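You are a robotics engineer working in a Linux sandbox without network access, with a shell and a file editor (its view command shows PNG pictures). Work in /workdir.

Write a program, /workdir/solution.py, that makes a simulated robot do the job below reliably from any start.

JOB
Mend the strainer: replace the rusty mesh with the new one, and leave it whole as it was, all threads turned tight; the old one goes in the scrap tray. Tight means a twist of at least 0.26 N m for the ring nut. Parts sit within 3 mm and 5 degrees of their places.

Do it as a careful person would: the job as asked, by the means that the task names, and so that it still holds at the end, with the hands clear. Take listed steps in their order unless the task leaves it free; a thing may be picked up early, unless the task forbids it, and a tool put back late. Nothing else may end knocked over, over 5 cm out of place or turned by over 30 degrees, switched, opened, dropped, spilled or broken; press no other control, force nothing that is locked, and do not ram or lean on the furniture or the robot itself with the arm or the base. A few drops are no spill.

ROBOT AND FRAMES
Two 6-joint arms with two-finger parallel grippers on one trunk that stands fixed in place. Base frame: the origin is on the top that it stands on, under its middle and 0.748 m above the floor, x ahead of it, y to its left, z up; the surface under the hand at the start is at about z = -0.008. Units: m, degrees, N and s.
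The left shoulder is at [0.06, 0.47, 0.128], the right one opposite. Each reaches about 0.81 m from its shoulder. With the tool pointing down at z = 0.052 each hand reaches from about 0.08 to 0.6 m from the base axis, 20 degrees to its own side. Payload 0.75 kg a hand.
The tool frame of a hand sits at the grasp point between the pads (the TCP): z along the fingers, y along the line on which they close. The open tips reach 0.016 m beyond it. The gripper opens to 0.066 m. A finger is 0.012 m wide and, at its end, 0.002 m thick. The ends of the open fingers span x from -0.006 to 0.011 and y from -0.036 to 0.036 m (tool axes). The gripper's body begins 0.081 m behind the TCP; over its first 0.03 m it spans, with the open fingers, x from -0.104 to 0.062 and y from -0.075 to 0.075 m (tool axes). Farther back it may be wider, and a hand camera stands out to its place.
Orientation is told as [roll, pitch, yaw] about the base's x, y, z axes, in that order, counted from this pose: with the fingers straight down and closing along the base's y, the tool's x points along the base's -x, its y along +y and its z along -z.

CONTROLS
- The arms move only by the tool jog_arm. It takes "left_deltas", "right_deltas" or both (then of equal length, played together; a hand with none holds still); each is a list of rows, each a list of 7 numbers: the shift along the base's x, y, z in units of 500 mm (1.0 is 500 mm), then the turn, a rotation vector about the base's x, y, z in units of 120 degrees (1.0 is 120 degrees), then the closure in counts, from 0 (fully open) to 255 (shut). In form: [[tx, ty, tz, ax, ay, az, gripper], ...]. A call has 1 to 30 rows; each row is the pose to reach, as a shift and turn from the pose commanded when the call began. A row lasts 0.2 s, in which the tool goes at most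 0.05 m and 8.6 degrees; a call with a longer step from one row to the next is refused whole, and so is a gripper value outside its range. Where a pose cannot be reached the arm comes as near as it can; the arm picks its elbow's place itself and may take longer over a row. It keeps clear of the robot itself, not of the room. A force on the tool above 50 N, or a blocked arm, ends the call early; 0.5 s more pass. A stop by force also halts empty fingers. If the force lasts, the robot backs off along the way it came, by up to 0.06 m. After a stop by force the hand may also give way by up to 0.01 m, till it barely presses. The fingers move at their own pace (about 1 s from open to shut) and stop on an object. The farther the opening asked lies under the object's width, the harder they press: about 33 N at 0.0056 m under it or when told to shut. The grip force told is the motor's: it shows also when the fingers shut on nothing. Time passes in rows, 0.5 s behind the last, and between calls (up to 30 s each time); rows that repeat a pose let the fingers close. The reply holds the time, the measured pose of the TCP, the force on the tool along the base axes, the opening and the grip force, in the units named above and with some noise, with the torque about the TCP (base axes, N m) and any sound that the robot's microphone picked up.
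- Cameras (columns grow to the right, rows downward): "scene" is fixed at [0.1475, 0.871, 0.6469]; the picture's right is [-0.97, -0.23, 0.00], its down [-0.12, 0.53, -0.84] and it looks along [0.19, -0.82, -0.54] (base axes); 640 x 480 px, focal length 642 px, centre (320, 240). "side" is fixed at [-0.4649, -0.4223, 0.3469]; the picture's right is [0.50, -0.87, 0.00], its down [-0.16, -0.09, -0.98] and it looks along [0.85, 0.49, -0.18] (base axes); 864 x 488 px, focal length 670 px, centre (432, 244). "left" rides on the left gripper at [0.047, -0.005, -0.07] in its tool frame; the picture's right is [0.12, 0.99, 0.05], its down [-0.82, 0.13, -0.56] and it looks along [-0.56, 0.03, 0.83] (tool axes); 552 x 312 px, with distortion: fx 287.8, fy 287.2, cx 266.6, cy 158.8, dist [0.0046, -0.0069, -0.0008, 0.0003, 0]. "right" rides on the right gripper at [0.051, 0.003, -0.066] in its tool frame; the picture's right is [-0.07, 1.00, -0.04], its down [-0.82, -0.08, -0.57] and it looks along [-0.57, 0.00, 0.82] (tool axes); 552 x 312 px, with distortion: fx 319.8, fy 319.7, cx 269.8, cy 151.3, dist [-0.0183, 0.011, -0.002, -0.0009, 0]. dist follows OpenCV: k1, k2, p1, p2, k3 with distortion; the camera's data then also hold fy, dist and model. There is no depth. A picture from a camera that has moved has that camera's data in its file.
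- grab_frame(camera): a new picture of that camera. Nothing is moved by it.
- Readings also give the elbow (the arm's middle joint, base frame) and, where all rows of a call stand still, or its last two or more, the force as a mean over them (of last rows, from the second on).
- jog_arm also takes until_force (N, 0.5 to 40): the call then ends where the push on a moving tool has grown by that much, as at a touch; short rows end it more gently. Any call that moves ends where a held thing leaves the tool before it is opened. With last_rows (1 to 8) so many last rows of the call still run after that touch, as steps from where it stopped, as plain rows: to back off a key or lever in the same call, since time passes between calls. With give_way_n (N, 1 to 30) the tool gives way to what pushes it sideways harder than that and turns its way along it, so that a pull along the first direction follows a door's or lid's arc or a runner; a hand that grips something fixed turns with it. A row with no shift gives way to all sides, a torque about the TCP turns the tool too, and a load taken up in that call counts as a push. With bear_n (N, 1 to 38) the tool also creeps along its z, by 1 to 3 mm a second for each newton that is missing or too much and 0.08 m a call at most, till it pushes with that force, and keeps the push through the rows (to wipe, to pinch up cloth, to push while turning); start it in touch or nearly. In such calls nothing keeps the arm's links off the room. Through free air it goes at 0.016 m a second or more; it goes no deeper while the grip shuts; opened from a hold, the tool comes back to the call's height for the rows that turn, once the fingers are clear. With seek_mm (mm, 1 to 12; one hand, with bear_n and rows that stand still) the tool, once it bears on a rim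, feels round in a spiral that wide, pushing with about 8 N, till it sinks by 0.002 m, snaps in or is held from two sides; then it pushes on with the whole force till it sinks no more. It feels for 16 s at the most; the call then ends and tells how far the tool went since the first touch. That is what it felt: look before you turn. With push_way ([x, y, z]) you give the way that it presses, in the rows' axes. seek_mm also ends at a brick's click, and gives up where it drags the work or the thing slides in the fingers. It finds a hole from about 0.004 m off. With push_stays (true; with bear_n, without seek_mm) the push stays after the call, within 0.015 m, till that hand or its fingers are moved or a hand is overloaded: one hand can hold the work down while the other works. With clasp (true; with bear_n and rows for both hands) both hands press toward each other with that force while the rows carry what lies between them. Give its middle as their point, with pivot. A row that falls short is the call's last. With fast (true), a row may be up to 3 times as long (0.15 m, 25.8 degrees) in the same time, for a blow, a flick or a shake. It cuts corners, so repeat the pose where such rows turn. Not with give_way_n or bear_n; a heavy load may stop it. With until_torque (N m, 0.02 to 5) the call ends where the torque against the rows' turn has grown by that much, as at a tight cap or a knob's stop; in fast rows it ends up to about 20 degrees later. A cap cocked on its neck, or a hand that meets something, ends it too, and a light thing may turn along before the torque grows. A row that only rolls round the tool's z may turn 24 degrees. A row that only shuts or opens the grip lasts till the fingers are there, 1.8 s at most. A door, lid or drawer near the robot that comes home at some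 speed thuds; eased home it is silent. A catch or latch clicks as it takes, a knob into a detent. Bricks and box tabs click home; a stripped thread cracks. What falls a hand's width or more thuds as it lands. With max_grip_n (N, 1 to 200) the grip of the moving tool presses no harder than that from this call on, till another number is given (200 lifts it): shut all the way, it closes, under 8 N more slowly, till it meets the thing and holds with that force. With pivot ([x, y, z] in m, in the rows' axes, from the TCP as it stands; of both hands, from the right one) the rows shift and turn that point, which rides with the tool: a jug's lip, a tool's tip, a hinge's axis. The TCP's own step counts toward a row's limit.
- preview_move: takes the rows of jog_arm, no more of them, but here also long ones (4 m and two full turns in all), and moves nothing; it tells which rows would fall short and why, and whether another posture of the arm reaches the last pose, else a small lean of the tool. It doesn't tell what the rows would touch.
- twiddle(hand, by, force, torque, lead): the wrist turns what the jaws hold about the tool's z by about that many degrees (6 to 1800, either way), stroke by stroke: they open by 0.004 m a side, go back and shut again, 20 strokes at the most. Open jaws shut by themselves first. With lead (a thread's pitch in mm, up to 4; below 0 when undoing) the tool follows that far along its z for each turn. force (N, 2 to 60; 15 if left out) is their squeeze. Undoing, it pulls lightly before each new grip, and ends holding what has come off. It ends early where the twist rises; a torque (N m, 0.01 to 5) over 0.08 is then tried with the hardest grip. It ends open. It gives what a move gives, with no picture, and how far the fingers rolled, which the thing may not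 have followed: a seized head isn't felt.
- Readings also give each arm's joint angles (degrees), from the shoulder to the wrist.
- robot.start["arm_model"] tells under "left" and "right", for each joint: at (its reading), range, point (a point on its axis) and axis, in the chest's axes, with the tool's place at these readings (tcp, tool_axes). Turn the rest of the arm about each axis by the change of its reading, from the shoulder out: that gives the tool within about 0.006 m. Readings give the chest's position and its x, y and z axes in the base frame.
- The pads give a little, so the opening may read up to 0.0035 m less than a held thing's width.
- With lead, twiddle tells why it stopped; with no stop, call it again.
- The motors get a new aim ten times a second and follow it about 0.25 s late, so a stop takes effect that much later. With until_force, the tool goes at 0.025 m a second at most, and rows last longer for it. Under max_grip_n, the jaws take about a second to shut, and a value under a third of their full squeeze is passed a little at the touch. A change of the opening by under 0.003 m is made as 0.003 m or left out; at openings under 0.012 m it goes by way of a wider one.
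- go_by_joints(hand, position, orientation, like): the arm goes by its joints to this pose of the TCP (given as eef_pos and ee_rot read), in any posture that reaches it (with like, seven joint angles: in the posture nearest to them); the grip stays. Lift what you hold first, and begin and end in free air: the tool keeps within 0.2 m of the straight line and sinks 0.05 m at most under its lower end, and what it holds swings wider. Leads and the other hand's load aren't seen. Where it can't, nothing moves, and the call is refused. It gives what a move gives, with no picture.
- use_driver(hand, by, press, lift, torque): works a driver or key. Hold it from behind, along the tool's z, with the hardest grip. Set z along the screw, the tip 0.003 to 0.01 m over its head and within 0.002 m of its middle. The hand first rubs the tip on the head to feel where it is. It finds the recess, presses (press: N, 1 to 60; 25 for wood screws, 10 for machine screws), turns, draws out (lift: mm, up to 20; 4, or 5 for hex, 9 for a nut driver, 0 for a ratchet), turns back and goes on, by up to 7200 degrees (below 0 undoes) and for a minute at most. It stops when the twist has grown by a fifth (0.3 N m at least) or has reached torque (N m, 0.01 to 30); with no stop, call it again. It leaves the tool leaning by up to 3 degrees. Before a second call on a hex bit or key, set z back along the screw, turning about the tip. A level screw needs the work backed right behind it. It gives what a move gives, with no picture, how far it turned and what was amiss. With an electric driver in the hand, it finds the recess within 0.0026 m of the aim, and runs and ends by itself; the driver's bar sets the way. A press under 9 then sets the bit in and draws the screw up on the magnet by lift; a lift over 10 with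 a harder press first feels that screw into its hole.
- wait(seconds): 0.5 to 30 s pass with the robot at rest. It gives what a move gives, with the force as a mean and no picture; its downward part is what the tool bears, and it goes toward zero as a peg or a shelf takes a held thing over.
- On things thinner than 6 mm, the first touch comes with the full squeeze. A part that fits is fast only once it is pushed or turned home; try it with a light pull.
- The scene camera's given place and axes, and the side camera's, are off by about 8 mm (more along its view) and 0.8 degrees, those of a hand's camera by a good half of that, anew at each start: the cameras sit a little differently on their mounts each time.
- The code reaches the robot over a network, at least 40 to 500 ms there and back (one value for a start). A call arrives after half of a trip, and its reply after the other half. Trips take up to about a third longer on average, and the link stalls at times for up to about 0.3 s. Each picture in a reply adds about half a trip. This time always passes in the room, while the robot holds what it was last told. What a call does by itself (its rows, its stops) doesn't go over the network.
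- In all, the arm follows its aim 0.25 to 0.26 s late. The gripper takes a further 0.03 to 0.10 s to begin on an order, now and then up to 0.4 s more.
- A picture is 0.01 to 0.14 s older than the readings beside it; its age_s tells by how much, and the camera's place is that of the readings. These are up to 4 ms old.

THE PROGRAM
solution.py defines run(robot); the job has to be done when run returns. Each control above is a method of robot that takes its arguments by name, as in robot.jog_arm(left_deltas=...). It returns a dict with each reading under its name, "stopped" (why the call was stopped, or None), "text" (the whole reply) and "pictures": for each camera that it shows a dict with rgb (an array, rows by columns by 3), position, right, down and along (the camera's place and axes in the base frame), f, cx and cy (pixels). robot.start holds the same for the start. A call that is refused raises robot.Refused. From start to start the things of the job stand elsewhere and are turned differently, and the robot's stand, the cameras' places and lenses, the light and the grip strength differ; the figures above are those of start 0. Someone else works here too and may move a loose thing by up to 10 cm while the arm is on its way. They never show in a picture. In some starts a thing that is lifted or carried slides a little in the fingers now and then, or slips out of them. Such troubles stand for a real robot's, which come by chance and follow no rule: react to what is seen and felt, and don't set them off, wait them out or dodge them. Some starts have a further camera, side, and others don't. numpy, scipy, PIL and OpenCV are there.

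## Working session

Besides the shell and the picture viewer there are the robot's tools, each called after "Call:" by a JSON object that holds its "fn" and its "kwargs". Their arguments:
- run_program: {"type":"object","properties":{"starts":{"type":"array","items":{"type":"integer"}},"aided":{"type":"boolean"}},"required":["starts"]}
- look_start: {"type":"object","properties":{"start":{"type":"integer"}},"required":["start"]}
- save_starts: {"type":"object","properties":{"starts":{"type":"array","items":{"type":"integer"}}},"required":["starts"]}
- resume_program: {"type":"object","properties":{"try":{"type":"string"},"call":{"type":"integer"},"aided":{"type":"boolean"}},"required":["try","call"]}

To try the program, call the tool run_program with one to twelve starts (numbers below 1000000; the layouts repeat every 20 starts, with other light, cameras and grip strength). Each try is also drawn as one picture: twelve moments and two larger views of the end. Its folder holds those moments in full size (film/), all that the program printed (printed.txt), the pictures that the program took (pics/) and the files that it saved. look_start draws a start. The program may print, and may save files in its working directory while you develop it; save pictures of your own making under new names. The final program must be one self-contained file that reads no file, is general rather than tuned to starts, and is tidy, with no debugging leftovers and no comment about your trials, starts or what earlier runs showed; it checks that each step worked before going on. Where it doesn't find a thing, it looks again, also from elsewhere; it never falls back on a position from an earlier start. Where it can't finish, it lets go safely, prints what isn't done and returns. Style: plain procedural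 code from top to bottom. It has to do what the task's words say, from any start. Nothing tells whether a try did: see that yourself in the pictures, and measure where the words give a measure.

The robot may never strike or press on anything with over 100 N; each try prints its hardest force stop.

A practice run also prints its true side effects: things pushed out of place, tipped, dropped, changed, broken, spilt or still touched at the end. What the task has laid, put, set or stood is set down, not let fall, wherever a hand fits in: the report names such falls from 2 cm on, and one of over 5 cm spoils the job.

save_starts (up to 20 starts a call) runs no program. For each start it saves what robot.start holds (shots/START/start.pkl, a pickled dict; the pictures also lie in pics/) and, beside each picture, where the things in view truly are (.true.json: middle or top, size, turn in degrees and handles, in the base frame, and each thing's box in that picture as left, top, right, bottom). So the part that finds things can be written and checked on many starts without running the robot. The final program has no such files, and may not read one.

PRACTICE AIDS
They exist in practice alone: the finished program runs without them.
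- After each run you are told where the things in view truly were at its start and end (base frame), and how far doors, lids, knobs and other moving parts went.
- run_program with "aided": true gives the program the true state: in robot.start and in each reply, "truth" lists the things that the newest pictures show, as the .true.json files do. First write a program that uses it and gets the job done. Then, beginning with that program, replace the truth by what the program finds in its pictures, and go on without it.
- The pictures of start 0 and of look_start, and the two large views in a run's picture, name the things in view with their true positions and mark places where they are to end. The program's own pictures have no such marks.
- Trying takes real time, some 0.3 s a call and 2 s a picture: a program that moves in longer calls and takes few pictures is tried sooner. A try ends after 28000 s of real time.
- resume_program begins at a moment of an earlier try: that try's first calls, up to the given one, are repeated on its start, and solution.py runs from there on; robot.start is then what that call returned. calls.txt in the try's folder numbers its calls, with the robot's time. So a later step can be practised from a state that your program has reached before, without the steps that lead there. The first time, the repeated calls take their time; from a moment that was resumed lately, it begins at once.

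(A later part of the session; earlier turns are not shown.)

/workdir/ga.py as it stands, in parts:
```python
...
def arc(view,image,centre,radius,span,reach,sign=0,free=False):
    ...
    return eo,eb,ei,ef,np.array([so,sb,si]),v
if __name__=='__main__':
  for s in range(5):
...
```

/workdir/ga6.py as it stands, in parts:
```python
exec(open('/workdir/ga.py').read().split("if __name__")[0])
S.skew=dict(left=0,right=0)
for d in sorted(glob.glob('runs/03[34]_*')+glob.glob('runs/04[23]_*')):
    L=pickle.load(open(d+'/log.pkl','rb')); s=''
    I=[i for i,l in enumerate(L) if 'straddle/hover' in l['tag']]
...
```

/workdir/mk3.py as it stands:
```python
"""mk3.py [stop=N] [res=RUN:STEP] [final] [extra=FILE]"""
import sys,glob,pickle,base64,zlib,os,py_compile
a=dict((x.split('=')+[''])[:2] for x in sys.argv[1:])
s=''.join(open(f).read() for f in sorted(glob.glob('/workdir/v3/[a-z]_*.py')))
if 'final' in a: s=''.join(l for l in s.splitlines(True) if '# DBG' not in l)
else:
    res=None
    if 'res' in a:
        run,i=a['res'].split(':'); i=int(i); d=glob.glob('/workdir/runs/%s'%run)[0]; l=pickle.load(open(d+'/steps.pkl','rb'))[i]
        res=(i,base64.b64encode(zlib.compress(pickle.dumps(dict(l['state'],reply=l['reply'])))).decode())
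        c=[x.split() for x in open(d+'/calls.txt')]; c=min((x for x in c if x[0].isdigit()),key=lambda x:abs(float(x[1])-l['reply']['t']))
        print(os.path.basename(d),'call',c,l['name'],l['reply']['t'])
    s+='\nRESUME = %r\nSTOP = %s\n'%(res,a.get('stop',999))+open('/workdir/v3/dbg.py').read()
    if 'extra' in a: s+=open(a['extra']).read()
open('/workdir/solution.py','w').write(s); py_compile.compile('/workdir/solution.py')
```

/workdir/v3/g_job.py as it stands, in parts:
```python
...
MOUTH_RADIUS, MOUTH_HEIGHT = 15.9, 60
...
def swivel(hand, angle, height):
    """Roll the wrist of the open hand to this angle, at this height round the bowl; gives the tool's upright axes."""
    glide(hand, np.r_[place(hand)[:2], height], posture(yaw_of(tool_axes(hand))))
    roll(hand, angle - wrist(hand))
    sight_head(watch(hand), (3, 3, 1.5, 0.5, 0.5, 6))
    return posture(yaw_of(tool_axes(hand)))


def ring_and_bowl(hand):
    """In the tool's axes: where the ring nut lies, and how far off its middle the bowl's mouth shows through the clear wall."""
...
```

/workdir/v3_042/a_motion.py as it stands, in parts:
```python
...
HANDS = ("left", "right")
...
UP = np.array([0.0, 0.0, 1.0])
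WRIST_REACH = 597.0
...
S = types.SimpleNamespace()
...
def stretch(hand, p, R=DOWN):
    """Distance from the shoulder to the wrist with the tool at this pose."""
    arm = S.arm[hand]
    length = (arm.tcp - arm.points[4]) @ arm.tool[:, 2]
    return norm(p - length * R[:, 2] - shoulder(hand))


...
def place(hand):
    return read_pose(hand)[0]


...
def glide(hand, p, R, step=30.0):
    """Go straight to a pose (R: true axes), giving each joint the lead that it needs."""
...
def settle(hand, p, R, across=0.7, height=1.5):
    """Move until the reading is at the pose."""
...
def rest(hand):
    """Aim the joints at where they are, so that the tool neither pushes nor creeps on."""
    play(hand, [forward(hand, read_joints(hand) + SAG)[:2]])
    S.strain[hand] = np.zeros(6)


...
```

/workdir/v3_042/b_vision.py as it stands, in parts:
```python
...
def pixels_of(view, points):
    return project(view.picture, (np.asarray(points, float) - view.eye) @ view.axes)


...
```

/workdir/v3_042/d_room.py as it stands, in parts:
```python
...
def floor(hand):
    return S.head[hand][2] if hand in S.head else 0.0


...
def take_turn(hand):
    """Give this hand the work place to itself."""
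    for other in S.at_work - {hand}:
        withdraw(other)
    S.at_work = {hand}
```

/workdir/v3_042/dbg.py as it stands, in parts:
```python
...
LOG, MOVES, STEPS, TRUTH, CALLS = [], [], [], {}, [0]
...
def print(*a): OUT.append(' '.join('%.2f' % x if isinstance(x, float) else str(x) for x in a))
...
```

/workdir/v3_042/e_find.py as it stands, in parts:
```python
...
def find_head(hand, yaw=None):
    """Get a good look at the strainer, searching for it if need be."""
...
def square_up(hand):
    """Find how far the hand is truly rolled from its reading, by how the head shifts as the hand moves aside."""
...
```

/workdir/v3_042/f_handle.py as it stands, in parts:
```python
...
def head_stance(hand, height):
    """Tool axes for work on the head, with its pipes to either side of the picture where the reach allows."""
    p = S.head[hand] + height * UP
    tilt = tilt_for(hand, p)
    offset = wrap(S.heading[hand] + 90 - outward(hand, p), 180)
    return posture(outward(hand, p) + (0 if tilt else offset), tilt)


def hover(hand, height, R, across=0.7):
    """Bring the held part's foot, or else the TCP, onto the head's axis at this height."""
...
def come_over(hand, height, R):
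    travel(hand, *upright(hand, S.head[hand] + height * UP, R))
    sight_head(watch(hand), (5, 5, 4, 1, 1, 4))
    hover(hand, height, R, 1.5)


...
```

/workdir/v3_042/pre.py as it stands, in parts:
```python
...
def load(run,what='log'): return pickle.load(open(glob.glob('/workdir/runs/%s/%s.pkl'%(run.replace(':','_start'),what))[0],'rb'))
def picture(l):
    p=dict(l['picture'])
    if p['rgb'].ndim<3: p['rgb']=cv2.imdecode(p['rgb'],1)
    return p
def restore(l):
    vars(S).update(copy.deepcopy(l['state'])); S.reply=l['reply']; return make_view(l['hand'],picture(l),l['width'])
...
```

View /tmp/m.png

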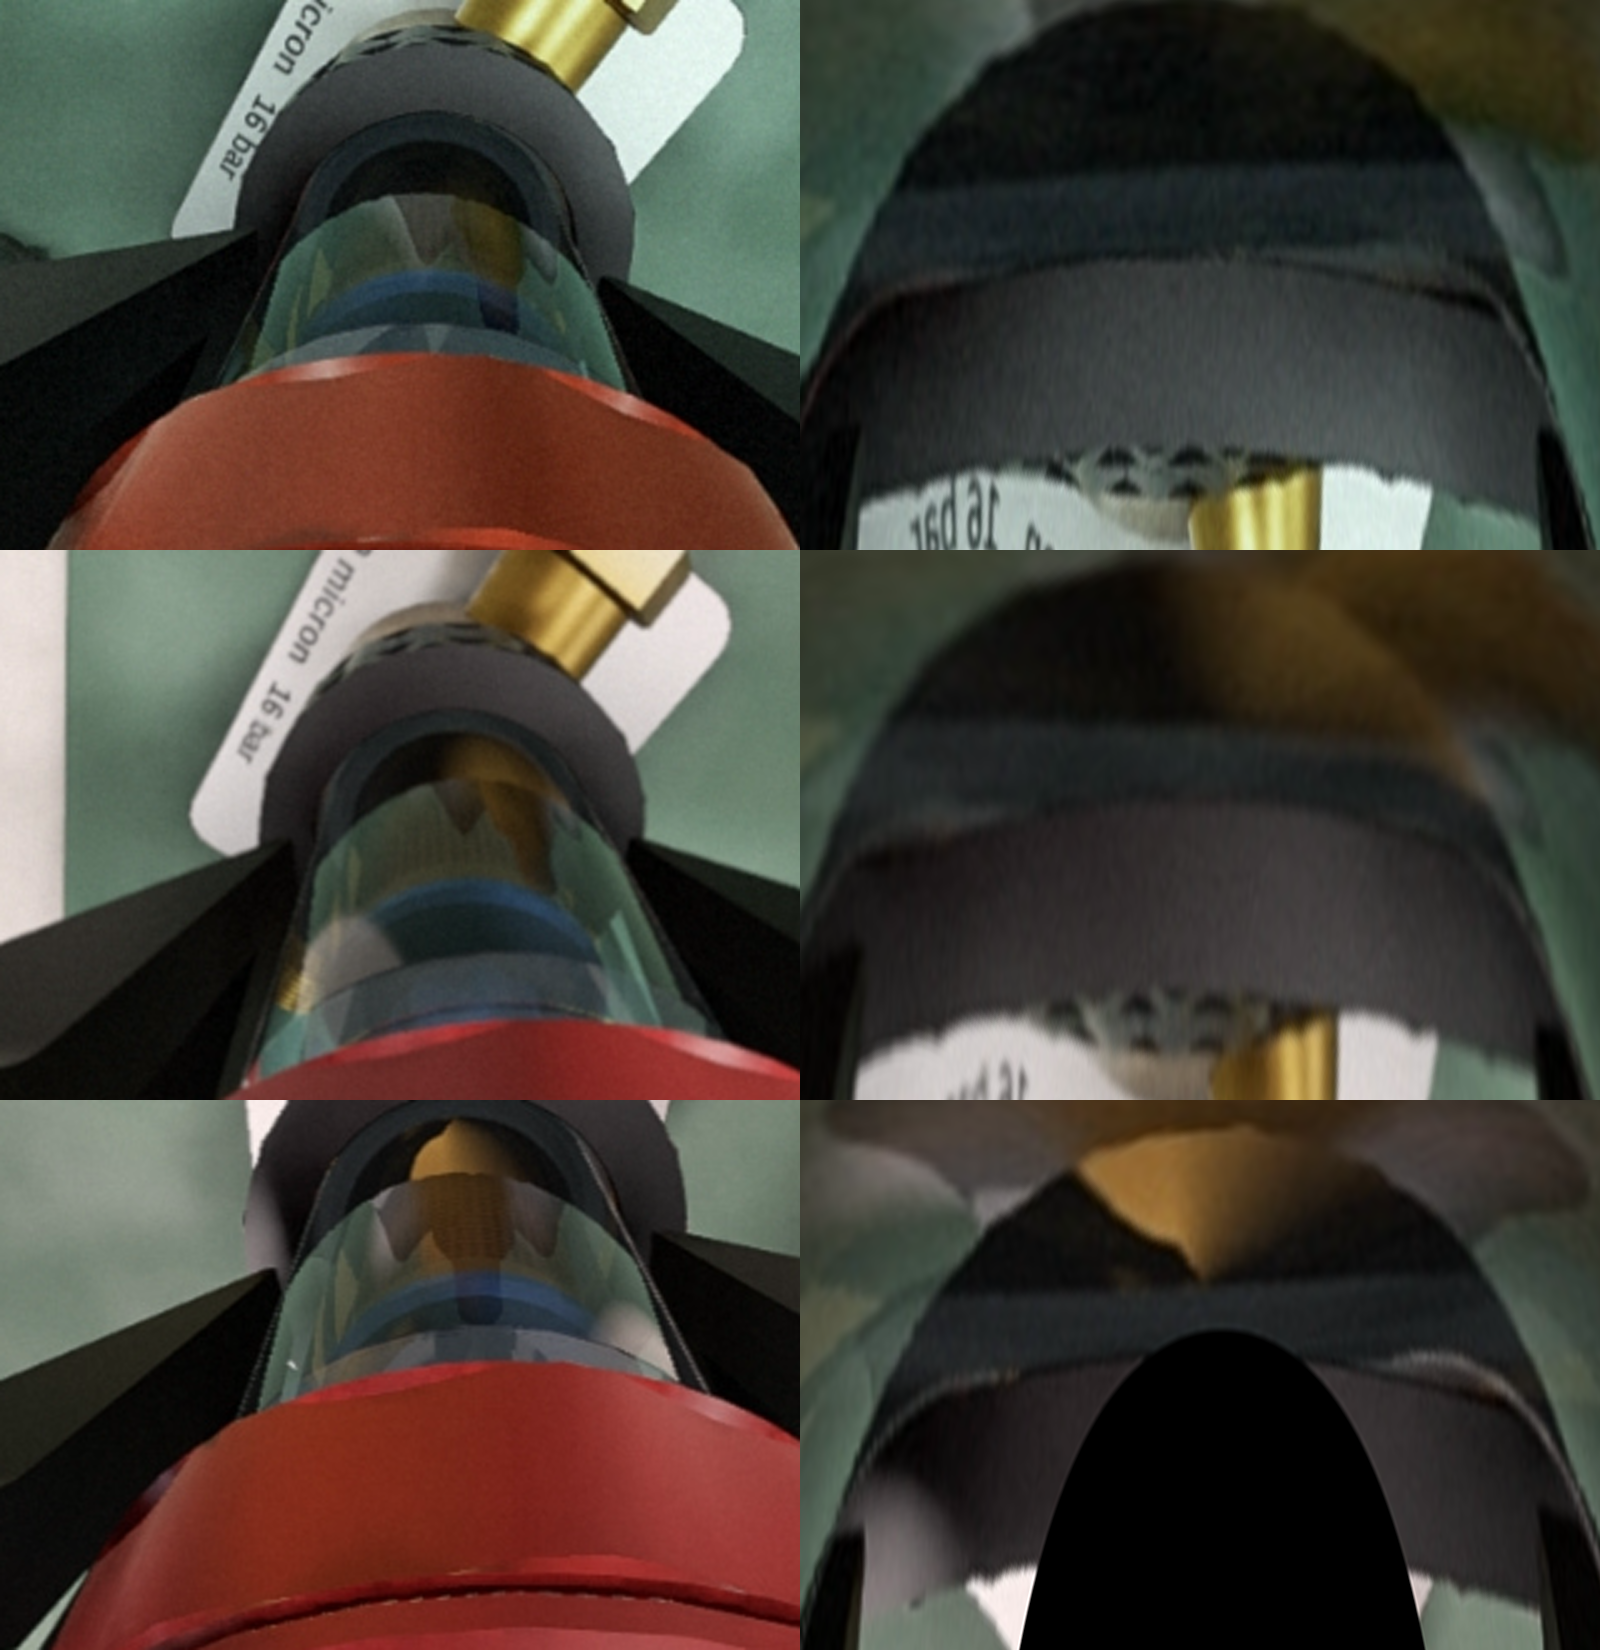

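```bash
cd /workdir && cat > xp/seat9.py <<'E'

def survey(): pass
def open_up():
  for hand in HANDS:
    take_turn(hand); find_head(hand); square_up(hand); S.worker=hand
    if stretch(hand,S.head[hand]+185*UP)>WRIST_REACH-14: continue
    find_head(hand); R = head_stance(hand, 180)
    come_over(hand, 180, R); hover(hand, 125, R, 1.5); hover(hand, 95, R, 0.9); palm=floor(hand)+76.3
    for w in (-135,-90,-45,0,45,90,135):
        R=swivel(hand,w,palm+16)
        for off,h in ((3,17),(3,11),(-3,11),(-3,17)):
            settle(hand, np.r_[(S.head[hand] - off * R[:, 0])[:2], palm + h], R, 0.6, 1); rest(hand)
            ring_and_bowl(hand); LOG[-1]['note']=(w,off,h)
    R=swivel(hand,0,palm+16); glide(hand,place(hand)+90*UP,R)
  raise SystemError
E
python3 mk3.py extra=xp/seat9.py
```

```text
(no output)
```

Call:
{"fn": "run_program", "kwargs": {"starts": [0,2,17,9002,4008,1005], "aided": true}}

```text
start 0: the program ran to its end; ended at 270 s after 239 calls; force stops 0; side effects: none; picture: runs/044_start0/film.png
truly, at the start (base frame, m): new mesh middle [0.179, -0.057, 0.028], turned 170.0 degrees; swirl plug middle [0.251, 0.028, 0.104], turned -91.0 degrees; strainer bowl middle [0.251, 0.028, 0.098], turned -91.0 degrees; ring nut middle [0.251, 0.028, 0.057], turned -91.0 degrees; drain knob middle [0.251, 0.028, 0.142], turned -91.0 degrees; rusty mesh middle [0.251, 0.028, 0.074], turned -91.0 degrees; scrap top [0.351, -0.157, 0.004], turned 83.0 degrees; strainer head middle [0.251, 0.028, 0.03], turned -91.0 degrees; strainer board middle [0.312, 0.033, -0.004], turned -95.0 degrees; scrap tray middle [0.351, -0.157, 0.011], turned 83.0 degrees; teal t-shirt middle [0.581, -0.168, 0.024], its own corners (two of the hem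, then the upper outer ends) [[0.66, -0.171, -0.006], [0.587, -0.172, -0.006], [0.541, -0.065, -0.007], [0.628, -0.249, -0.007]], the middle of its top edge [0.499, -0.137, -0.003], 20% lying open; strainer leaflet middle [0.627, 0.222, 0.125], turned -100.0 degrees
truly, at the end (base frame, m): new mesh middle [0.179, -0.057, 0.028], turned 170.0 degrees; swirl plug middle [0.251, 0.028, 0.104], turned -91.0 degrees; strainer bowl middle [0.251, 0.028, 0.098], turned -91.0 degrees; ring nut middle [0.251, 0.028, 0.057], turned -91.0 degrees; drain knob middle [0.251, 0.028, 0.142], turned -91.0 degrees; rusty mesh middle [0.251, 0.028, 0.074], turned -91.0 degrees; scrap top [0.351, -0.157, 0.004], turned 83.0 degrees; strainer head middle [0.251, 0.028, 0.03], turned -91.0 degrees; strainer board middle [0.312, 0.033, -0.004], turned -95.0 degrees; scrap tray middle [0.351, -0.157, 0.011], turned 83.0 degrees; teal t-shirt middle [0.581, -0.168, 0.024], its own corners (two of the hem, then the upper outer ends) [[0.66, -0.171, -0.006], [0.587, -0.172, -0.006], [0.541, -0.065, -0.007], [0.628, -0.249, -0.007]], the middle of its top edge [0.499, -0.137, -0.003], 20% lying open; strainer leaflet middle [0.627, 0.222, 0.125], turned -100.0 degrees
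END  steps 2 t 269.8 L 47 M 192

start 2: the program ran to its end; ended at 186 s after 198 calls; force stops 0; side effects: none; picture: runs/044_start2/film.png
truly, at the start (base frame, m): new mesh middle [0.145, 0.042, 0.03], turned 1.0 degrees; swirl plug middle [0.199, -0.047, 0.106], turned -109.0 degrees; strainer bowl middle [0.199, -0.047, 0.1], turned -109.0 degrees; ring nut middle [0.199, -0.047, 0.059], turned -109.0 degrees; drain knob middle [0.199, -0.047, 0.143], turned -109.0 degrees; rusty mesh middle [0.199, -0.047, 0.076], turned -109.0 degrees; scrap top [0.24, -0.184, 0.006], turned 173.0 degrees; scrap tray middle [0.24, -0.184, 0.013], turned 173.0 degrees; strainer head middle [0.199, -0.047, 0.032], turned -109.0 degrees; strainer board middle [0.263, -0.032, -0.002], turned -100.0 degrees; teal t-shirt middle [0.516, -0.253, 0.026], its own corners (two of the hem, then the upper outer ends) [[0.595, -0.262, -0.004], [0.522, -0.258, -0.004], [0.484, -0.148, -0.005], [0.556, -0.338, -0.005]], the middle of its top edge [0.437, -0.216, -0.001], 20% lying open; strainer leaflet middle [0.582, 0.11, 0.127], turned -103.0 degrees; folded teal t-shirt middle [0.43, -0.526, 0.029], turned 81.0 degrees; folded teal t-shirt middle [0.43, -0.52, 0.008], turned 79.0 degrees
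truly, at the end (base frame, m): new mesh middle [0.145, 0.042, 0.03], turned 1.0 degrees; swirl plug middle [0.199, -0.047, 0.106], turned -109.0 degrees; strainer bowl middle [0.199, -0.047, 0.1], turned -109.0 degrees; ring nut middle [0.199, -0.047, 0.059], turned -109.0 degrees; drain knob middle [0.199, -0.047, 0.143], turned -109.0 degrees; rusty mesh middle [0.199, -0.047, 0.076], turned -109.0 degrees; scrap top [0.24, -0.184, 0.006], turned 173.0 degrees; strainer head middle [0.199, -0.047, 0.032], turned -109.0 degrees; strainer board middle [0.263, -0.032, -0.002], turned -100.0 degrees; scrap tray middle [0.24, -0.184, 0.013], turned 173.0 degrees; teal t-shirt middle [0.516, -0.253, 0.026], its own corners (two of the hem, then the upper outer ends) [[0.595, -0.262, -0.004], [0.522, -0.258, -0.004], [0.484, -0.148, -0.005], [0.556, -0.338, -0.005]], the middle of its top edge [0.437, -0.216, -0.001], 20% lying open; strainer leaflet middle [0.582, 0.11, 0.127], turned -103.0 degrees; sock airer foot middle [0.184, -0.018, -0.245], turned -55.0 degrees
END  steps 2 t 185.8 L 48 M 150

start 17: the program ran to its end; ended at 418 s after 407 calls; force stops 0; side effects: none; picture: runs/044_start17/film.png
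truly, at the start (base frame, m): new mesh middle [0.17, -0.206, 0.026], turned -156.0 degrees; swirl plug middle [0.215, 0.012, 0.103], turned -84.0 degrees; strainer bowl middle [0.215, 0.012, 0.096], turned -84.0 degrees; ring nut middle [0.215, 0.012, 0.055], turned -84.0 degrees; drain knob middle [0.215, 0.012, 0.14], turned -84.0 degrees; rusty mesh middle [0.215, 0.012, 0.072], turned -84.0 degrees; scrap top [0.334, -0.156, 0.003], turned 81.0 degrees; strainer head middle [0.215, 0.012, 0.029], turned -84.0 degrees; scrap tray middle [0.334, -0.156, 0.01], turned 81.0 degrees; strainer board middle [0.274, 0.001, -0.005], turned -90.0 degrees; teal t-shirt middle [0.562, -0.173, 0.023], its own corners (two of the hem, then the upper outer ends) [[0.641, -0.168, -0.008], [0.569, -0.176, -0.008], [0.512, -0.074, -0.008], [0.617, -0.249, -0.008]], the middle of its top edge [0.478, -0.15, -0.004], 20% lying open; strainer leaflet middle [0.547, 0.223, 0.123], turned -93.0 degrees; folded teal t-shirt middle [0.526, -0.456, 0.026], turned 91.0 degrees; folded teal t-shirt middle [0.524, -0.451, 0.005], turned 89.0 degrees
truly, at the end (base frame, m): new mesh middle [0.17, -0.206, 0.026], turned -156.0 degrees; swirl plug middle [0.215, 0.012, 0.103], turned -84.0 degrees; strainer bowl middle [0.215, 0.012, 0.096], turned -84.0 degrees; ring nut middle [0.215, 0.012, 0.055], turned -84.0 degrees; drain knob middle [0.215, 0.012, 0.14], turned -84.0 degrees; rusty mesh middle [0.215, 0.012, 0.072], turned -84.0 degrees; scrap top [0.334, -0.156, 0.003], turned 81.0 degrees; strainer head middle [0.215, 0.012, 0.029], turned -84.0 degrees; strainer board middle [0.274, 0.001, -0.005], turned -90.0 degrees; scrap tray middle [0.334, -0.156, 0.01], turned 81.0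 degrees; strainer leaflet middle [0.547, 0.223, 0.123], turned -93.0 degrees; teal t-shirt middle [0.562, -0.173, 0.023], its own corners (two of the hem, then the upper outer ends) [[0.641, -0.168, -0.008], [0.569, -0.176, -0.008], [0.512, -0.074, -0.008], [0.617, -0.249, -0.008]], the middle of its top edge [0.478, -0.15, -0.004], 20% lying open; sock airer foot middle [0.194, 0.001, -0.248], turned -45.0 degrees
END  steps 2 t 417.7 L 88 M 319

start 9002: the program ran to its end; ended at 194 s after 200 calls; force stops 0; side effects: none; picture: runs/044_start9002/film.png
truly, at the start (base frame, m): new mesh middle [0.145, 0.042, 0.03], turned 1.0 degrees; swirl plug middle [0.199, -0.047, 0.106], turned -109.0 degrees; strainer bowl middle [0.199, -0.047, 0.1], turned -109.0 degrees; ring nut middle [0.199, -0.047, 0.059], turned -109.0 degrees; drain knob middle [0.199, -0.047, 0.143], turned -109.0 degrees; rusty mesh middle [0.199, -0.047, 0.076], turned -109.0 degrees; scrap top [0.24, -0.184, 0.006], turned 173.0 degrees; scrap tray middle [0.24, -0.184, 0.013], turned 173.0 degrees; strainer head middle [0.199, -0.047, 0.032], turned -109.0 degrees; strainer board middle [0.263, -0.032, -0.002], turned -100.0 degrees; teal t-shirt middle [0.516, -0.253, 0.026], its own corners (two of the hem, then the upper outer ends) [[0.595, -0.262, -0.004], [0.522, -0.258, -0.004], [0.484, -0.148, -0.005], [0.556, -0.338, -0.005]], the middle of its top edge [0.437, -0.216, -0.001], 20% lying open; folded teal t-shirt middle [0.43, -0.526, 0.029], turned 81.0 degrees; folded teal t-shirt middle [0.43, -0.52, 0.008], turned 79.0 degrees; strainer leaflet middle [0.582, 0.11, 0.127], turned -103.0 degrees
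truly, at the end (base frame, m): new mesh middle [0.145, 0.042, 0.03], turned 1.0 degrees; swirl plug middle [0.199, -0.047, 0.106], turned -109.0 degrees; strainer bowl middle [0.199, -0.047, 0.1], turned -109.0 degrees; ring nut middle [0.199, -0.047, 0.059], turned -109.0 degrees; drain knob middle [0.199, -0.047, 0.143], turned -109.0 degrees; rusty mesh middle [0.199, -0.047, 0.076], turned -109.0 degrees; scrap top [0.24, -0.184, 0.006], turned 173.0 degrees; strainer head middle [0.199, -0.047, 0.032], turned -109.0 degrees; strainer board middle [0.263, -0.032, -0.002], turned -100.0 degrees; scrap tray middle [0.24, -0.184, 0.013], turned 173.0 degrees; teal t-shirt middle [0.516, -0.253, 0.026], its own corners (two of the hem, then the upper outer ends) [[0.595, -0.262, -0.004], [0.522, -0.258, -0.004], [0.484, -0.148, -0.005], [0.556, -0.338, -0.005]], the middle of its top edge [0.437, -0.216, -0.001], 20% lying open; strainer leaflet middle [0.582, 0.11, 0.127], turned -103.0 degrees
END  steps 2 t 194.0 L 48 M 152

start 4008: the program ran to its end; ended at 446 s after 438 calls; force stops 0; side effects: none; picture: runs/044_start4008/film.png
truly, at the start (base frame, m): new mesh middle [0.106, -0.172, 0.03], turned 66.0 degrees; swirl plug middle [0.171, -0.037, 0.107], turned -83.0 degrees; strainer bowl middle [0.171, -0.037, 0.1], turned -83.0 degrees; ring nut middle [0.171, -0.037, 0.059], turned -83.0 degrees; drain knob middle [0.171, -0.037, 0.144], turned -83.0 degrees; rusty mesh middle [0.171, -0.037, 0.076], turned -83.0 degrees; scrap top [0.24, -0.212, 0.007], turned -80.0 degrees; scrap tray middle [0.24, -0.212, 0.014], turned -80.0 degrees; strainer leaflet middle [0.511, 0.221, 0.127], turned -88.0 degrees; folded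 teal t-shirt middle [0.536, -0.446, 0.03], turned 97.0 degrees; teal t-shirt middle [0.541, -0.16, 0.027], its own corners (two of the hem, then the upper outer ends) [[0.619, -0.147, -0.004], [0.548, -0.163, -0.004], [0.481, -0.068, -0.004], [0.604, -0.231, -0.004]], the middle of its top edge [0.455, -0.147, 0.0], 20% lying open; strainer head middle [0.171, -0.037, 0.033], turned -83.0 degrees; folded teal t-shirt middle [0.534, -0.441, 0.009], turned 96.0 degrees; linen tray middle [0.536, -0.443, 0.001], turned 96.0 degrees
truly, at the end (base frame, m): new mesh middle [0.106, -0.172, 0.03], turned 66.0 degrees; swirl plug middle [0.171, -0.037, 0.107], turned -83.0 degrees; strainer bowl middle [0.171, -0.037, 0.1], turned -83.0 degrees; ring nut middle [0.171, -0.037, 0.059], turned -83.0 degrees; drain knob middle [0.171, -0.037, 0.144], turned -83.0 degrees; rusty mesh middle [0.171, -0.037, 0.076], turned -83.0 degrees; scrap top [0.24, -0.212, 0.007], turned -80.0 degrees; strainer head middle [0.171, -0.037, 0.033], turned -83.0 degrees; strainer board middle [0.236, -0.02, -0.001], turned -84.0 degrees; scrap tray middle [0.24, -0.212, 0.014], turned -80.0 degrees; strainer leaflet middle [0.511, 0.221, 0.127], turned -88.0 degrees; teal t-shirt middle [0.541, -0.16, 0.027], its own corners (two of the hem, then the upper outer ends) [[0.619, -0.147, -0.004], [0.548, -0.163, -0.004], [0.481, -0.068, -0.004], [0.604, -0.231, -0.004]], the middle of its top edge [0.455, -0.147, 0.0], 20% lying open
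END  steps 2 t 446.1 L 90 M 348

start 1005: the program ran to its end; ended at 241 s after 215 calls; force stops 0; side effects: none; picture: runs/044_start1005/film.png
truly, at the start (base frame, m): new mesh middle [0.122, -0.185, 0.028], turned 155.0 degrees; swirl plug middle [0.2, 0.042, 0.105], turned -102.0 degrees; strainer bowl middle [0.2, 0.042, 0.098], turned -102.0 degrees; ring nut middle [0.2, 0.042, 0.057], turned -102.0 degrees; drain knob middle [0.2, 0.042, 0.142], turned -102.0 degrees; rusty mesh middle [0.2, 0.042, 0.074], turned -102.0 degrees; scrap top [0.28, -0.145, 0.005], turned 17.0 degrees; scrap tray middle [0.28, -0.145, 0.012], turned 17.0 degrees; strainer head middle [0.2, 0.042, 0.031], turned -102.0 degrees; strainer board middle [0.263, 0.028, -0.003], turned -102.0 degrees; teal t-shirt middle [0.506, -0.204, 0.025], its own corners (two of the hem, then the upper outer ends) [[0.585, -0.216, -0.006], [0.512, -0.209, -0.006], [0.479, -0.097, -0.006], [0.543, -0.291, -0.006]], the middle of its top edge [0.429, -0.163, -0.002], 20% lying open; strainer leaflet middle [0.584, 0.165, 0.125], turned -106.0 degrees; folded teal t-shirt middle [0.41, -0.473, 0.028], turned 78.0 degrees; folded teal t-shirt middle [0.409, -0.468, 0.007], turned 77.0 degrees; linen tray middle [0.41, -0.47, -0.001], turned 78.0 degrees
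truly, at the end (base frame, m): new mesh middle [0.122, -0.185, 0.028], turned 155.0 degrees; swirl plug middle [0.2, 0.042, 0.105], turned -102.0 degrees; strainer bowl middle [0.2, 0.042, 0.098], turned -102.0 degrees; ring nut middle [0.2, 0.042, 0.057], turned -102.0 degrees; drain knob middle [0.2, 0.042, 0.142], turned -102.0 degrees; rusty mesh middle [0.2, 0.042, 0.074], turned -102.0 degrees; scrap top [0.28, -0.145, 0.005], turned 17.0 degrees; strainer head middle [0.2, 0.042, 0.031], turned -102.0 degrees; strainer board middle [0.263, 0.028, -0.003], turned -102.0 degrees; scrap tray middle [0.28, -0.145, 0.012], turned 17.0 degrees; teal t-shirt middle [0.506, -0.204, 0.025], its own corners (two of the hem, then the upper outer ends) [[0.585, -0.216, -0.006], [0.512, -0.209, -0.006], [0.479, -0.097, -0.006], [0.543, -0.291, -0.006]], the middle of its top edge [0.429, -0.163, -0.002], 20% lying open; strainer leaflet middle [0.584, 0.165, 0.125], turned -106.0 degrees
END  steps 2 t 240.9 L 48 M 167
```

```bash
cd /workdir && cat > ga8.py <<'E'
exec(open('/workdir/ga.py').read().split("if __name__")[0])
V=[]
for d in sorted(glob.glob('runs/044_*')):
    for l in pickle.load(open(d+'/log.pkl','rb')):
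        if 'note' in l:
            v=restore(l); v.ring=l['fits'][-1]['origin']; v.note=l['note']; v.run=d[14:]+l['hand'][0]; v.edges=None; v.head=S.head[l['hand']]; V.append(v)
def report(name,f,full=False):
    E=np.array([f(v) for v in V]); s=''
    for k in ((3,17),(3,11),(-3,11),(-3,17)):
        e=E[[v.note[1:]==k for v in V]]; s+=' | x %.2f±%.2f y %.2f±%.3f max %.2f'%(e[:,0].mean(),e[:,0].std(),e[:,1].mean(),e[:,1].std(),abs(e[:,1]).max())
    print(name,s.replace('0.','.'))
    if full:
        for r in sorted({v.run for v in V}):
            e=E[[v.run==r for v in V]]; print('  ',r,e.mean(0),e.std(0),e[:,1].reshape(7,4).mean(1))
def blue(v): return v.picture['rgb']@np.float32([-.45,0,1])
if __name__=='__main__':
    report('old',lambda v:arc(v,blue(v),v.ring,15.9,64,2.4,1)[0],True)
    for span in (56,72,80): report('span%d'%span,lambda v:arc(v,blue(v),v.ring,15.9,span,2.4,1)[0])
    report('bore',lambda v:arc(v,v.image,v.ring+6*UP,20.6,70,1.2)[0],True)
    report('outer',lambda v:arc(v,v.image,v.ring+6*UP,28.4,100,1.2,free=True)[0][:2],True)
    report('-bore',lambda v:arc(v,blue(v),v.ring,15.9,72,2.4,1)[0]-arc(v,v.image,v.ring+6*UP,20.6,70,1.2)[0])
    report('-outer',lambda v:arc(v,blue(v),v.ring,15.9,72,2.4,1)[0]-arc(v,v.image,v.ring+6*UP,28.4,100,1.2,free=True)[0][:2])
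E
python3 ga8.py
```

```text
old  | x .02±.11 y -.01±.065 max .14 | x .01±.10 y .01±.047 max .12 | x -.02±.10 y -.02±.045 max .14 | x -.03±.10 y -.01±.052 max .15
   0l [ 0.03 -0.  ] [0.07 0.06] [ 0.05 -0.07 -0.02 -0.03  0.03 -0.07  0.08]
   1005l [-0.12  0.01] [0.08 0.05] [ 0.03 -0.   -0.01 -0.01  0.02  0.02  0.01]
   17l [-0.01 -0.01] [0.05 0.05] [ 0.   -0.   -0.1  -0.01  0.02  0.   -0.01]
   17r [-0.   -0.01] [0.09 0.06] [-0.02  0.03 -0.07  0.02 -0.03  0.04 -0.03]
   2r [0.08 0.01] [0.12 0.04] [-0.    0.    0.02  0.03 -0.    0.02 -0.  ]
   4008l [ 0.02 -0.01] [0.06 0.04] [ 0.01 -0.03  0.   -0.07  0.01  0.   -0.02]
   4008r [-0.09 -0.02] [0.06 0.07] [-0.01  0.03 -0.07  0.02 -0.03  0.03 -0.11]
   9002r [ 0.03 -0.02] [0.09 0.05] [-0.02  0.04 -0.08 -0.02 -0.04 -0.05  0.02]
span56  | x .02±.11 y -.01±.084 max .22 | x .01±.10 y .01±.051 max .13 | x -.03±.10 y -.01±.052 max .15 | x -.03±.10 y -.01±.060 max .16
span72  | x .02±.10 y -.01±.059 max .13 | x .01±.10 y .00±.049 max .13 | x -.03±.10 y -.01±.047 max .14 | x -.03±.10 y -.01±.055 max .16
span80  | x .02±.10 y -.01±.062 max .14 | x .01±.10 y .00±.051 max .13 | x -.02±.09 y -.01±.048 max .14 | x -.03±.10 y -.01±.060 max .16
bore  | x -.01±.17 y .02±.137 max .34 | x -.00±.17 y .02±.131 max .31 | x -.05±.19 y .01±.136 max .40 | x -.07±.23 y .01±.125 max .28
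   0l [-0.12 -0.06] [0.26 0.12] [ 0.03 -0.16 -0.01 -0.12  0.   -0.05 -0.12]
   1005l [ 0.1  -0.05] [0.06 0.06] [ 0.01 -0.1  -0.11 -0.06 -0.02 -0.04 -0.  ]
   17l [-0.12  0.11] [0.22 0.11] [ 0.19  0.02  0.08  0.06  0.28  0.19 -0.02]
   17r [0.02 0.07] [0.15 0.12] [ 0.03  0.28  0.06 -0.03  0.    0.19 -0.02]
   2r [-0.06  0.06] [0.2  0.11] [-0.05  0.04  0.09  0.23  0.02  0.13 -0.02]
   4008l [-0.06 -0.04] [0.13 0.15] [-0.04  0.13 -0.28  0.09 -0.06 -0.05 -0.07]
   4008r [ 0.04 -0.03] [0.14 0.14] [-0.09 -0.02 -0.07  0.12 -0.07  0.11 -0.16]
   9002r [-0.08  0.03] [0.18 0.11] [ 0.09 -0.07  0.01 -0.    0.08  0.02  0.04]
outer  | x .17±.16 y -.00±.036 max .11 | x .15±.13 y .00±.035 max .11 | x .18±.13 y -.01±.033 max .08 | x .17±.14 y -.00±.035 max .08
   0l [ 0.21 -0.01] [0.14 0.04] [-0.07  0.01 -0.02  0.01 -0.01  0.03 -0.01]
   1005l [0.01 0.  ] [0.1  0.04] [-0.03  0.03  0.02  0.02 -0.02  0.05 -0.02]
   17l [ 0.17 -0.01] [0.08 0.03] [-0.06  0.01 -0.02 -0.01 -0.01  0.01  0.01]
   17r [ 0.2  -0.01] [0.08 0.04] [-0.   -0.04  0.03  0.    0.01 -0.03 -0.01]
   2r [0.14 0.01] [0.2  0.03] [ 0.02  0.    0.03  0.   -0.   -0.03  0.01]
   4008l [ 0.2  -0.01] [0.13 0.03] [-0.02 -0.03  0.03 -0.03  0.02 -0.03  0.  ]
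   4008r [ 0.18 -0.  ] [0.09 0.04] [ 0.02  0.01  0.04 -0.05  0.01 -0.01 -0.02]
   9002r [0.22 0.01] [0.13 0.03] [-0.01  0.01  0.06  0.02  0.01 -0.   -0.  ]
-bore  | x .03±.22 y -.03±.140 max .38 | x .01±.22 y -.01±.130 max .33 | x .02±.24 y -.02±.145 max .47 | x .04±.28 y -.02±.132 max .31
-outer  | x -.16±.16 y -.01±.072 max .17 | x -.14±.13 y -.00±.064 max .15 | x -.20±.12 y -.01±.058 max .15 | x -.20±.13 y -.01±.069 max .19
```

```bash
cd /workdir && python3 - <<'E'
import glob
for d in sorted(glob.glob('/workdir/runs/043_*')):
  for t in open(d+'/out.txt'):
    if t.startswith('TEST'):
      t=eval(t[5:])
      if t['rec'][-1][1]>.3: print(d[-1],'b%.0f'%t['b'],*['%.1f:%.2f'%tuple(x) for x in t['rec'][-5:]],'|',*['%.1f:%.2f'%tuple(x) for x in t['back'][:8]])
E
```

```text
0 b0 -0.2:0.36 -0.8:0.52 | -1.2:0.30 -1.1:0.01 -1.0:-0.24 1.2:-0.03 2.1:-0.09 3.7:-0.06 4.9:-0.04 6.3:-0.07
0 b5 -19.8:0.06 -21.6:0.05 -23.1:0.07 -23.6:0.25 -24.1:0.48 | -24.2:0.26 -24.1:-0.07 -24.1:-0.29 -22.0:-0.07 -20.7:-0.06 -19.5:-0.07 -18.2:-0.09 -17.1:-0.05
0 b11 -9.0:0.05 -10.7:0.05 -11.9:0.06 -12.5:0.37 -13.1:0.57 | -13.2:0.30 -13.1:0.01 -13.0:-0.20 -11.2:-0.06 -10.1:-0.07 -8.9:-0.05 -7.7:-0.04 -6.4:-0.04
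0 b19 1.4:0.03 -0.1:0.08 -1.7:0.02 -2.6:0.29 -2.9:0.55 | -3.0:0.30 -2.9:0.11 -2.8:-0.27 -0.9:-0.05 0.3:-0.08 1.4:-0.07 2.4:-0.06 4.0:-0.05
1 b0 -0.2:0.40 -0.4:0.72 | -0.6:0.43 -0.5:0.18 -0.3:-0.17 -0.2:-0.36 1.4:-0.33 2.0:-0.37 3.7:-0.35 4.5:-0.36
1 b0 3.8:0.35 3.0:0.36 1.2:0.33 -0.3:0.40 -0.4:0.68 | -0.6:0.39 -0.6:0.15 -0.5:-0.22 -0.3:-0.37 1.4:-0.34 2.1:-0.37 3.7:-0.36 4.5:-0.36
1 b4 3.9:0.34 3.0:0.36 1.5:0.34 -0.3:0.34 -0.7:0.62 | -0.8:0.31 -0.8:0.02 -0.7:-0.18 -0.0:-0.33 1.1:-0.31 1.8:-0.37 3.2:-0.36 4.8:-0.34
1 b5 5.6:0.34 4.1:0.33 2.7:0.31 1.1:0.33 0.4:0.57 | 0.3:0.26 0.3:-0.01 0.4:-0.30 1.2:-0.35 2.5:-0.36 3.6:-0.34 5.0:-0.32 5.9:-0.35
1 b15 -8.8:0.05 -10.3:0.04 -11.7:0.03 -12.2:0.31 -12.9:0.64 | -13.1:0.28 -13.2:-0.02 -13.2:-0.20 -11.2:-0.05 -9.9:-0.07 -8.7:-0.05 -7.6:-0.06 -6.4:-0.06
1 b25 4.5:0.02 3.0:0.07 1.9:0.14 1.4:0.35 0.7:0.61 | 0.5:0.42 0.5:0.10 0.6:-0.14 1.1:-0.33 3.4:-0.07 4.6:-0.06 6.0:-0.06 7.0:-0.05
1 b39 -13.5:0.07 -14.7:0.08 -16.2:0.05 -16.4:0.38 -17.4:0.55 | -17.5:0.39 -17.5:0.05 -17.4:-0.15 -16.1:-0.04 -14.5:-0.10 -13.1:-0.02 -11.7:-0.03 -10.8:-0.06
1 b43 -13.3:0.09 -15.2:0.04 -16.2:0.07 -16.6:0.28 -17.0:0.68 | -17.2:0.24 -17.2:0.01 -17.0:-0.18 -15.7:-0.05 -14.4:-0.03 -12.8:-0.01 -11.7:-0.04 -10.5:-0.03
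2 b0 -0.1:0.26 -0.9:0.47 | -1.1:0.26 -1.0:-0.01 -0.9:-0.32 0.1:-0.31 1.5:-0.35 3.0:-0.34 3.9:-0.34 5.3:-0.28
2 b0 2.4:0.29 0.9:0.30 -0.2:0.38 -1.5:0.41 -2.7:0.49 | -2.9:0.21 -2.8:0.06 -2.7:-0.20 -1.6:-0.28 -0.4:-0.33 0.9:-0.30 2.0:-0.24 3.2:-0.29
2 b15 -10.7:0.00 -11.3:0.29 -11.9:0.42 -13.5:0.36 -14.6:0.45 | -14.7:0.26 -14.7:0.00 -14.4:-0.30 -12.5:-0.04 -11.2:-0.08 -10.2:-0.06 -9.0:-0.05 -7.7:-0.04
2 b15 -6.2:0.07 -7.8:0.08 -9.3:0.02 -10.4:0.11 -10.8:0.46 | -11.1:0.18 -11.1:-0.13 -9.8:-0.09 -8.2:-0.04 -6.9:-0.09 -5.6:-0.06 -4.5:-0.06 -3.3:-0.07
2 b20 -36.2:-0.03 -37.5:0.01 -39.0:0.07 -39.1:0.34 -40.8:0.41 | -40.9:0.11 -40.8:-0.21 -39.4:-0.06 -38.2:-0.06 -36.6:-0.05 -35.6:-0.08 -34.6:-0.05 -33.3:-0.05
2 b25 1.3:0.05 0.3:0.15 -0.6:0.29 -1.8:0.36 -3.1:0.46 | -3.4:0.21 -3.2:-0.11 -3.0:-0.27 -0.9:-0.06 0.2:-0.08 1.7:-0.03 3.0:-0.07 4.1:-0.05
2 b25 3.0:0.05 1.4:0.05 0.6:0.18 -0.1:0.44 -1.1:0.55 | -1.5:0.23 -1.4:-0.06 -1.2:-0.30 1.2:-0.05 2.2:-0.04 3.0:-0.08 4.1:-0.07 5.5:-0.09
```

```bash
cd /workdir && cat > /tmp/a.py <<'E'
exec(open('/workdir/v3/pre.py').read())
for s in range(3):
    M=load('043:%d'%s,'moves')
    for i,m in enumerate(M):
        if m['stopped']: print(s,*['%s %.1f F%.0f |'%(x['by'].split('/')[-1],x['w'],x['F'][2]) for x in M[i-4:i+1]])
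E
python3 /tmp/a.py
cat > ga9.py <<'E'
exec(open('/workdir/ga8.py').read().split("if __name__=='__main__':\n    report")[0])
def g(view,span=66,sx=6,sy=1,k=-.45,fs=.15,reach=2,f2=2):
    ring=view.ring
    angles, steps = np.radians(np.arange(-span, span+1, 2)), np.arange(-reach, reach+.01, .05)
    ways = np.c_[np.cos(angles), np.sin(angles)]
    points = ring + (MOUTH_RADIUS + steps)[:, None] * (ways @ view.tool[:, :2].T * [1, 1, 0])[:, None]
    blue = view.picture["rgb"] @ np.float32([k, 0, 1])
    fan = cv2.remap(blue, pixels_of(view, points).astype(np.float32), None, cv2.INTER_CUBIC, borderMode=cv2.BORDER_REPLICATE)
    found = steps[np.gradient(cv2.GaussianBlur(fan, (0, 0), sigmaX=sx, sigmaY=sy), axis=1).argmax(1)]
    x=np.zeros(2)
    for loss in ('soft_l1','cauchy')[:f2]: x=least_squares(lambda x: ways@x-found,x,loss=loss,f_scale=fs).x
    return x
report('a',g); report('l1',lambda v:g(v,f2=1,fs=.1)); report('sy2',lambda v:g(v,sy=2)); report('k.3',lambda v:g(v,k=-.3)); report('k.6',lambda v:g(v,k=-.6)); report('sx9',lambda v:g(v,sx=9))
rnd=np.random.default_rng(0)
def shifted(v,**k):
    a=rnd.uniform(0,7); e=1.1*np.array([np.cos(a),np.sin(a)]); w=copy.copy(v); w.ring=v.ring-v.tool[:,:2]@e*[1,1,0]; return g(w,**k)-e
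report('shifted',shifted); report('shifted l1',lambda v:shifted(v,f2=1,fs=.1,sy=2))
E
python3 ga9.py
```

```text
0 nudge 38.4 F-0 | roll 38.4 F-1 | nudge 46.5 F-0 | roll 46.5 F0 | nudge 38.1 F5 |
0 creep 66.0 F-1 | creep 66.0 F1 | rest 66.0 F1 | roll 66.0 F1 | nudge 37.8 F5 |
0 glide 66.0 F1 | creep 66.0 F1 | rest 66.0 F-1 | roll 66.0 F-1 | nudge 38.1 F-0 |
0 nudge 38.4 F-1 | roll 38.4 F1 | nudge 46.5 F-1 | roll 46.5 F1 | nudge 37.8 F4 |
0 creep 66.0 F-1 | creep 66.0 F-0 | rest 66.0 F1 | roll 66.0 F-1 | nudge 37.8 F1 |
1 nudge 38.5 F2 | roll 38.5 F1 | nudge 46.5 F-1 | roll 46.5 F-1 | nudge 37.6 F3 |
1 nudge 38.2 F-0 | roll 38.2 F0 | nudge 46.4 F-2 | roll 46.4 F-1 | nudge 37.8 F0 |
1 nudge 38.2 F2 | roll 38.2 F2 | nudge 46.4 F-1 | roll 46.4 F-1 | nudge 37.9 F1 |
1 nudge 38.4 F1 | roll 38.4 F1 | nudge 46.4 F-1 | roll 46.4 F-0 | nudge 37.9 F3 |
1 roll 46.5 F1 | nudge 38.5 F0 | nudge 46.5 F1 | roll 46.5 F-1 | nudge 37.6 F2 |
2 nudge 38.1 F-0 | roll 38.1 F4 | nudge 46.2 F0 | roll 46.2 F-1 | nudge 37.8 F1 |
2 nudge 38.1 F1 | roll 38.1 F5 | nudge 46.2 F-0 | roll 46.2 F-2 | nudge 37.8 F1 |
2 roll 46.2 F-0 | nudge 38.5 F1 | nudge 46.5 F1 | roll 46.5 F0 | nudge 37.8 F-1 |
2 creep 66.1 F0 | creep 66.1 F1 | rest 66.1 F-2 | roll 66.1 F-2 | nudge 37.8 F-2 |
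2 creep 66.1 F-0 | creep 66.1 F-1 | rest 66.1 F-1 | roll 66.1 F-1 | nudge 37.4 F-1 |
a  | x .02±.10 y -.01±.062 max .16 | x .01±.10 y .00±.046 max .12 | x -.02±.09 y -.01±.045 max .14 | x -.03±.10 y -.01±.051 max .15
l1  | x .02±.11 y -.01±.069 max .19 | x .01±.10 y .01±.052 max .14 | x -.03±.09 y -.01±.049 max .15 | x -.03±.10 y -.01±.056 max .17
sy2  | x .02±.11 y -.01±.062 max .14 | x .01±.10 y .00±.048 max .12 | x -.03±.09 y -.02±.046 max .14 | x -.03±.10 y -.01±.051 max .14
k.3  | x .01±.10 y -.01±.056 max .12 | x .01±.09 y .00±.045 max .11 | x -.02±.09 y -.01±.045 max .14 | x -.03±.09 y -.01±.051 max .13
k.6  | x .01±.11 y -.01±.074 max .20 | x .01±.10 y .00±.051 max .13 | x -.02±.10 y -.01±.044 max .12 | x -.03±.10 y -.01±.050 max .15
sx9  | x .00±.11 y -.01±.070 max .17 | x -.00±.10 y .00±.059 max .14 | x -.03±.10 y -.01±.043 max .15 | x -.04±.10 y -.01±.048 max .17
shifted  | x -.00±.10 y -.01±.065 max .21 | x -.01±.10 y .01±.052 max .15 | x -.05±.10 y -.01±.049 max .13 | x -.05±.10 y -.01±.051 max .15
shifted l1  | x .00±.11 y -.00±.069 max .15 | x -.01±.10 y .00±.063 max .16 | x -.05±.09 y -.01±.055 max .16 | x -.05±.10 y -.01±.060 max .19
```

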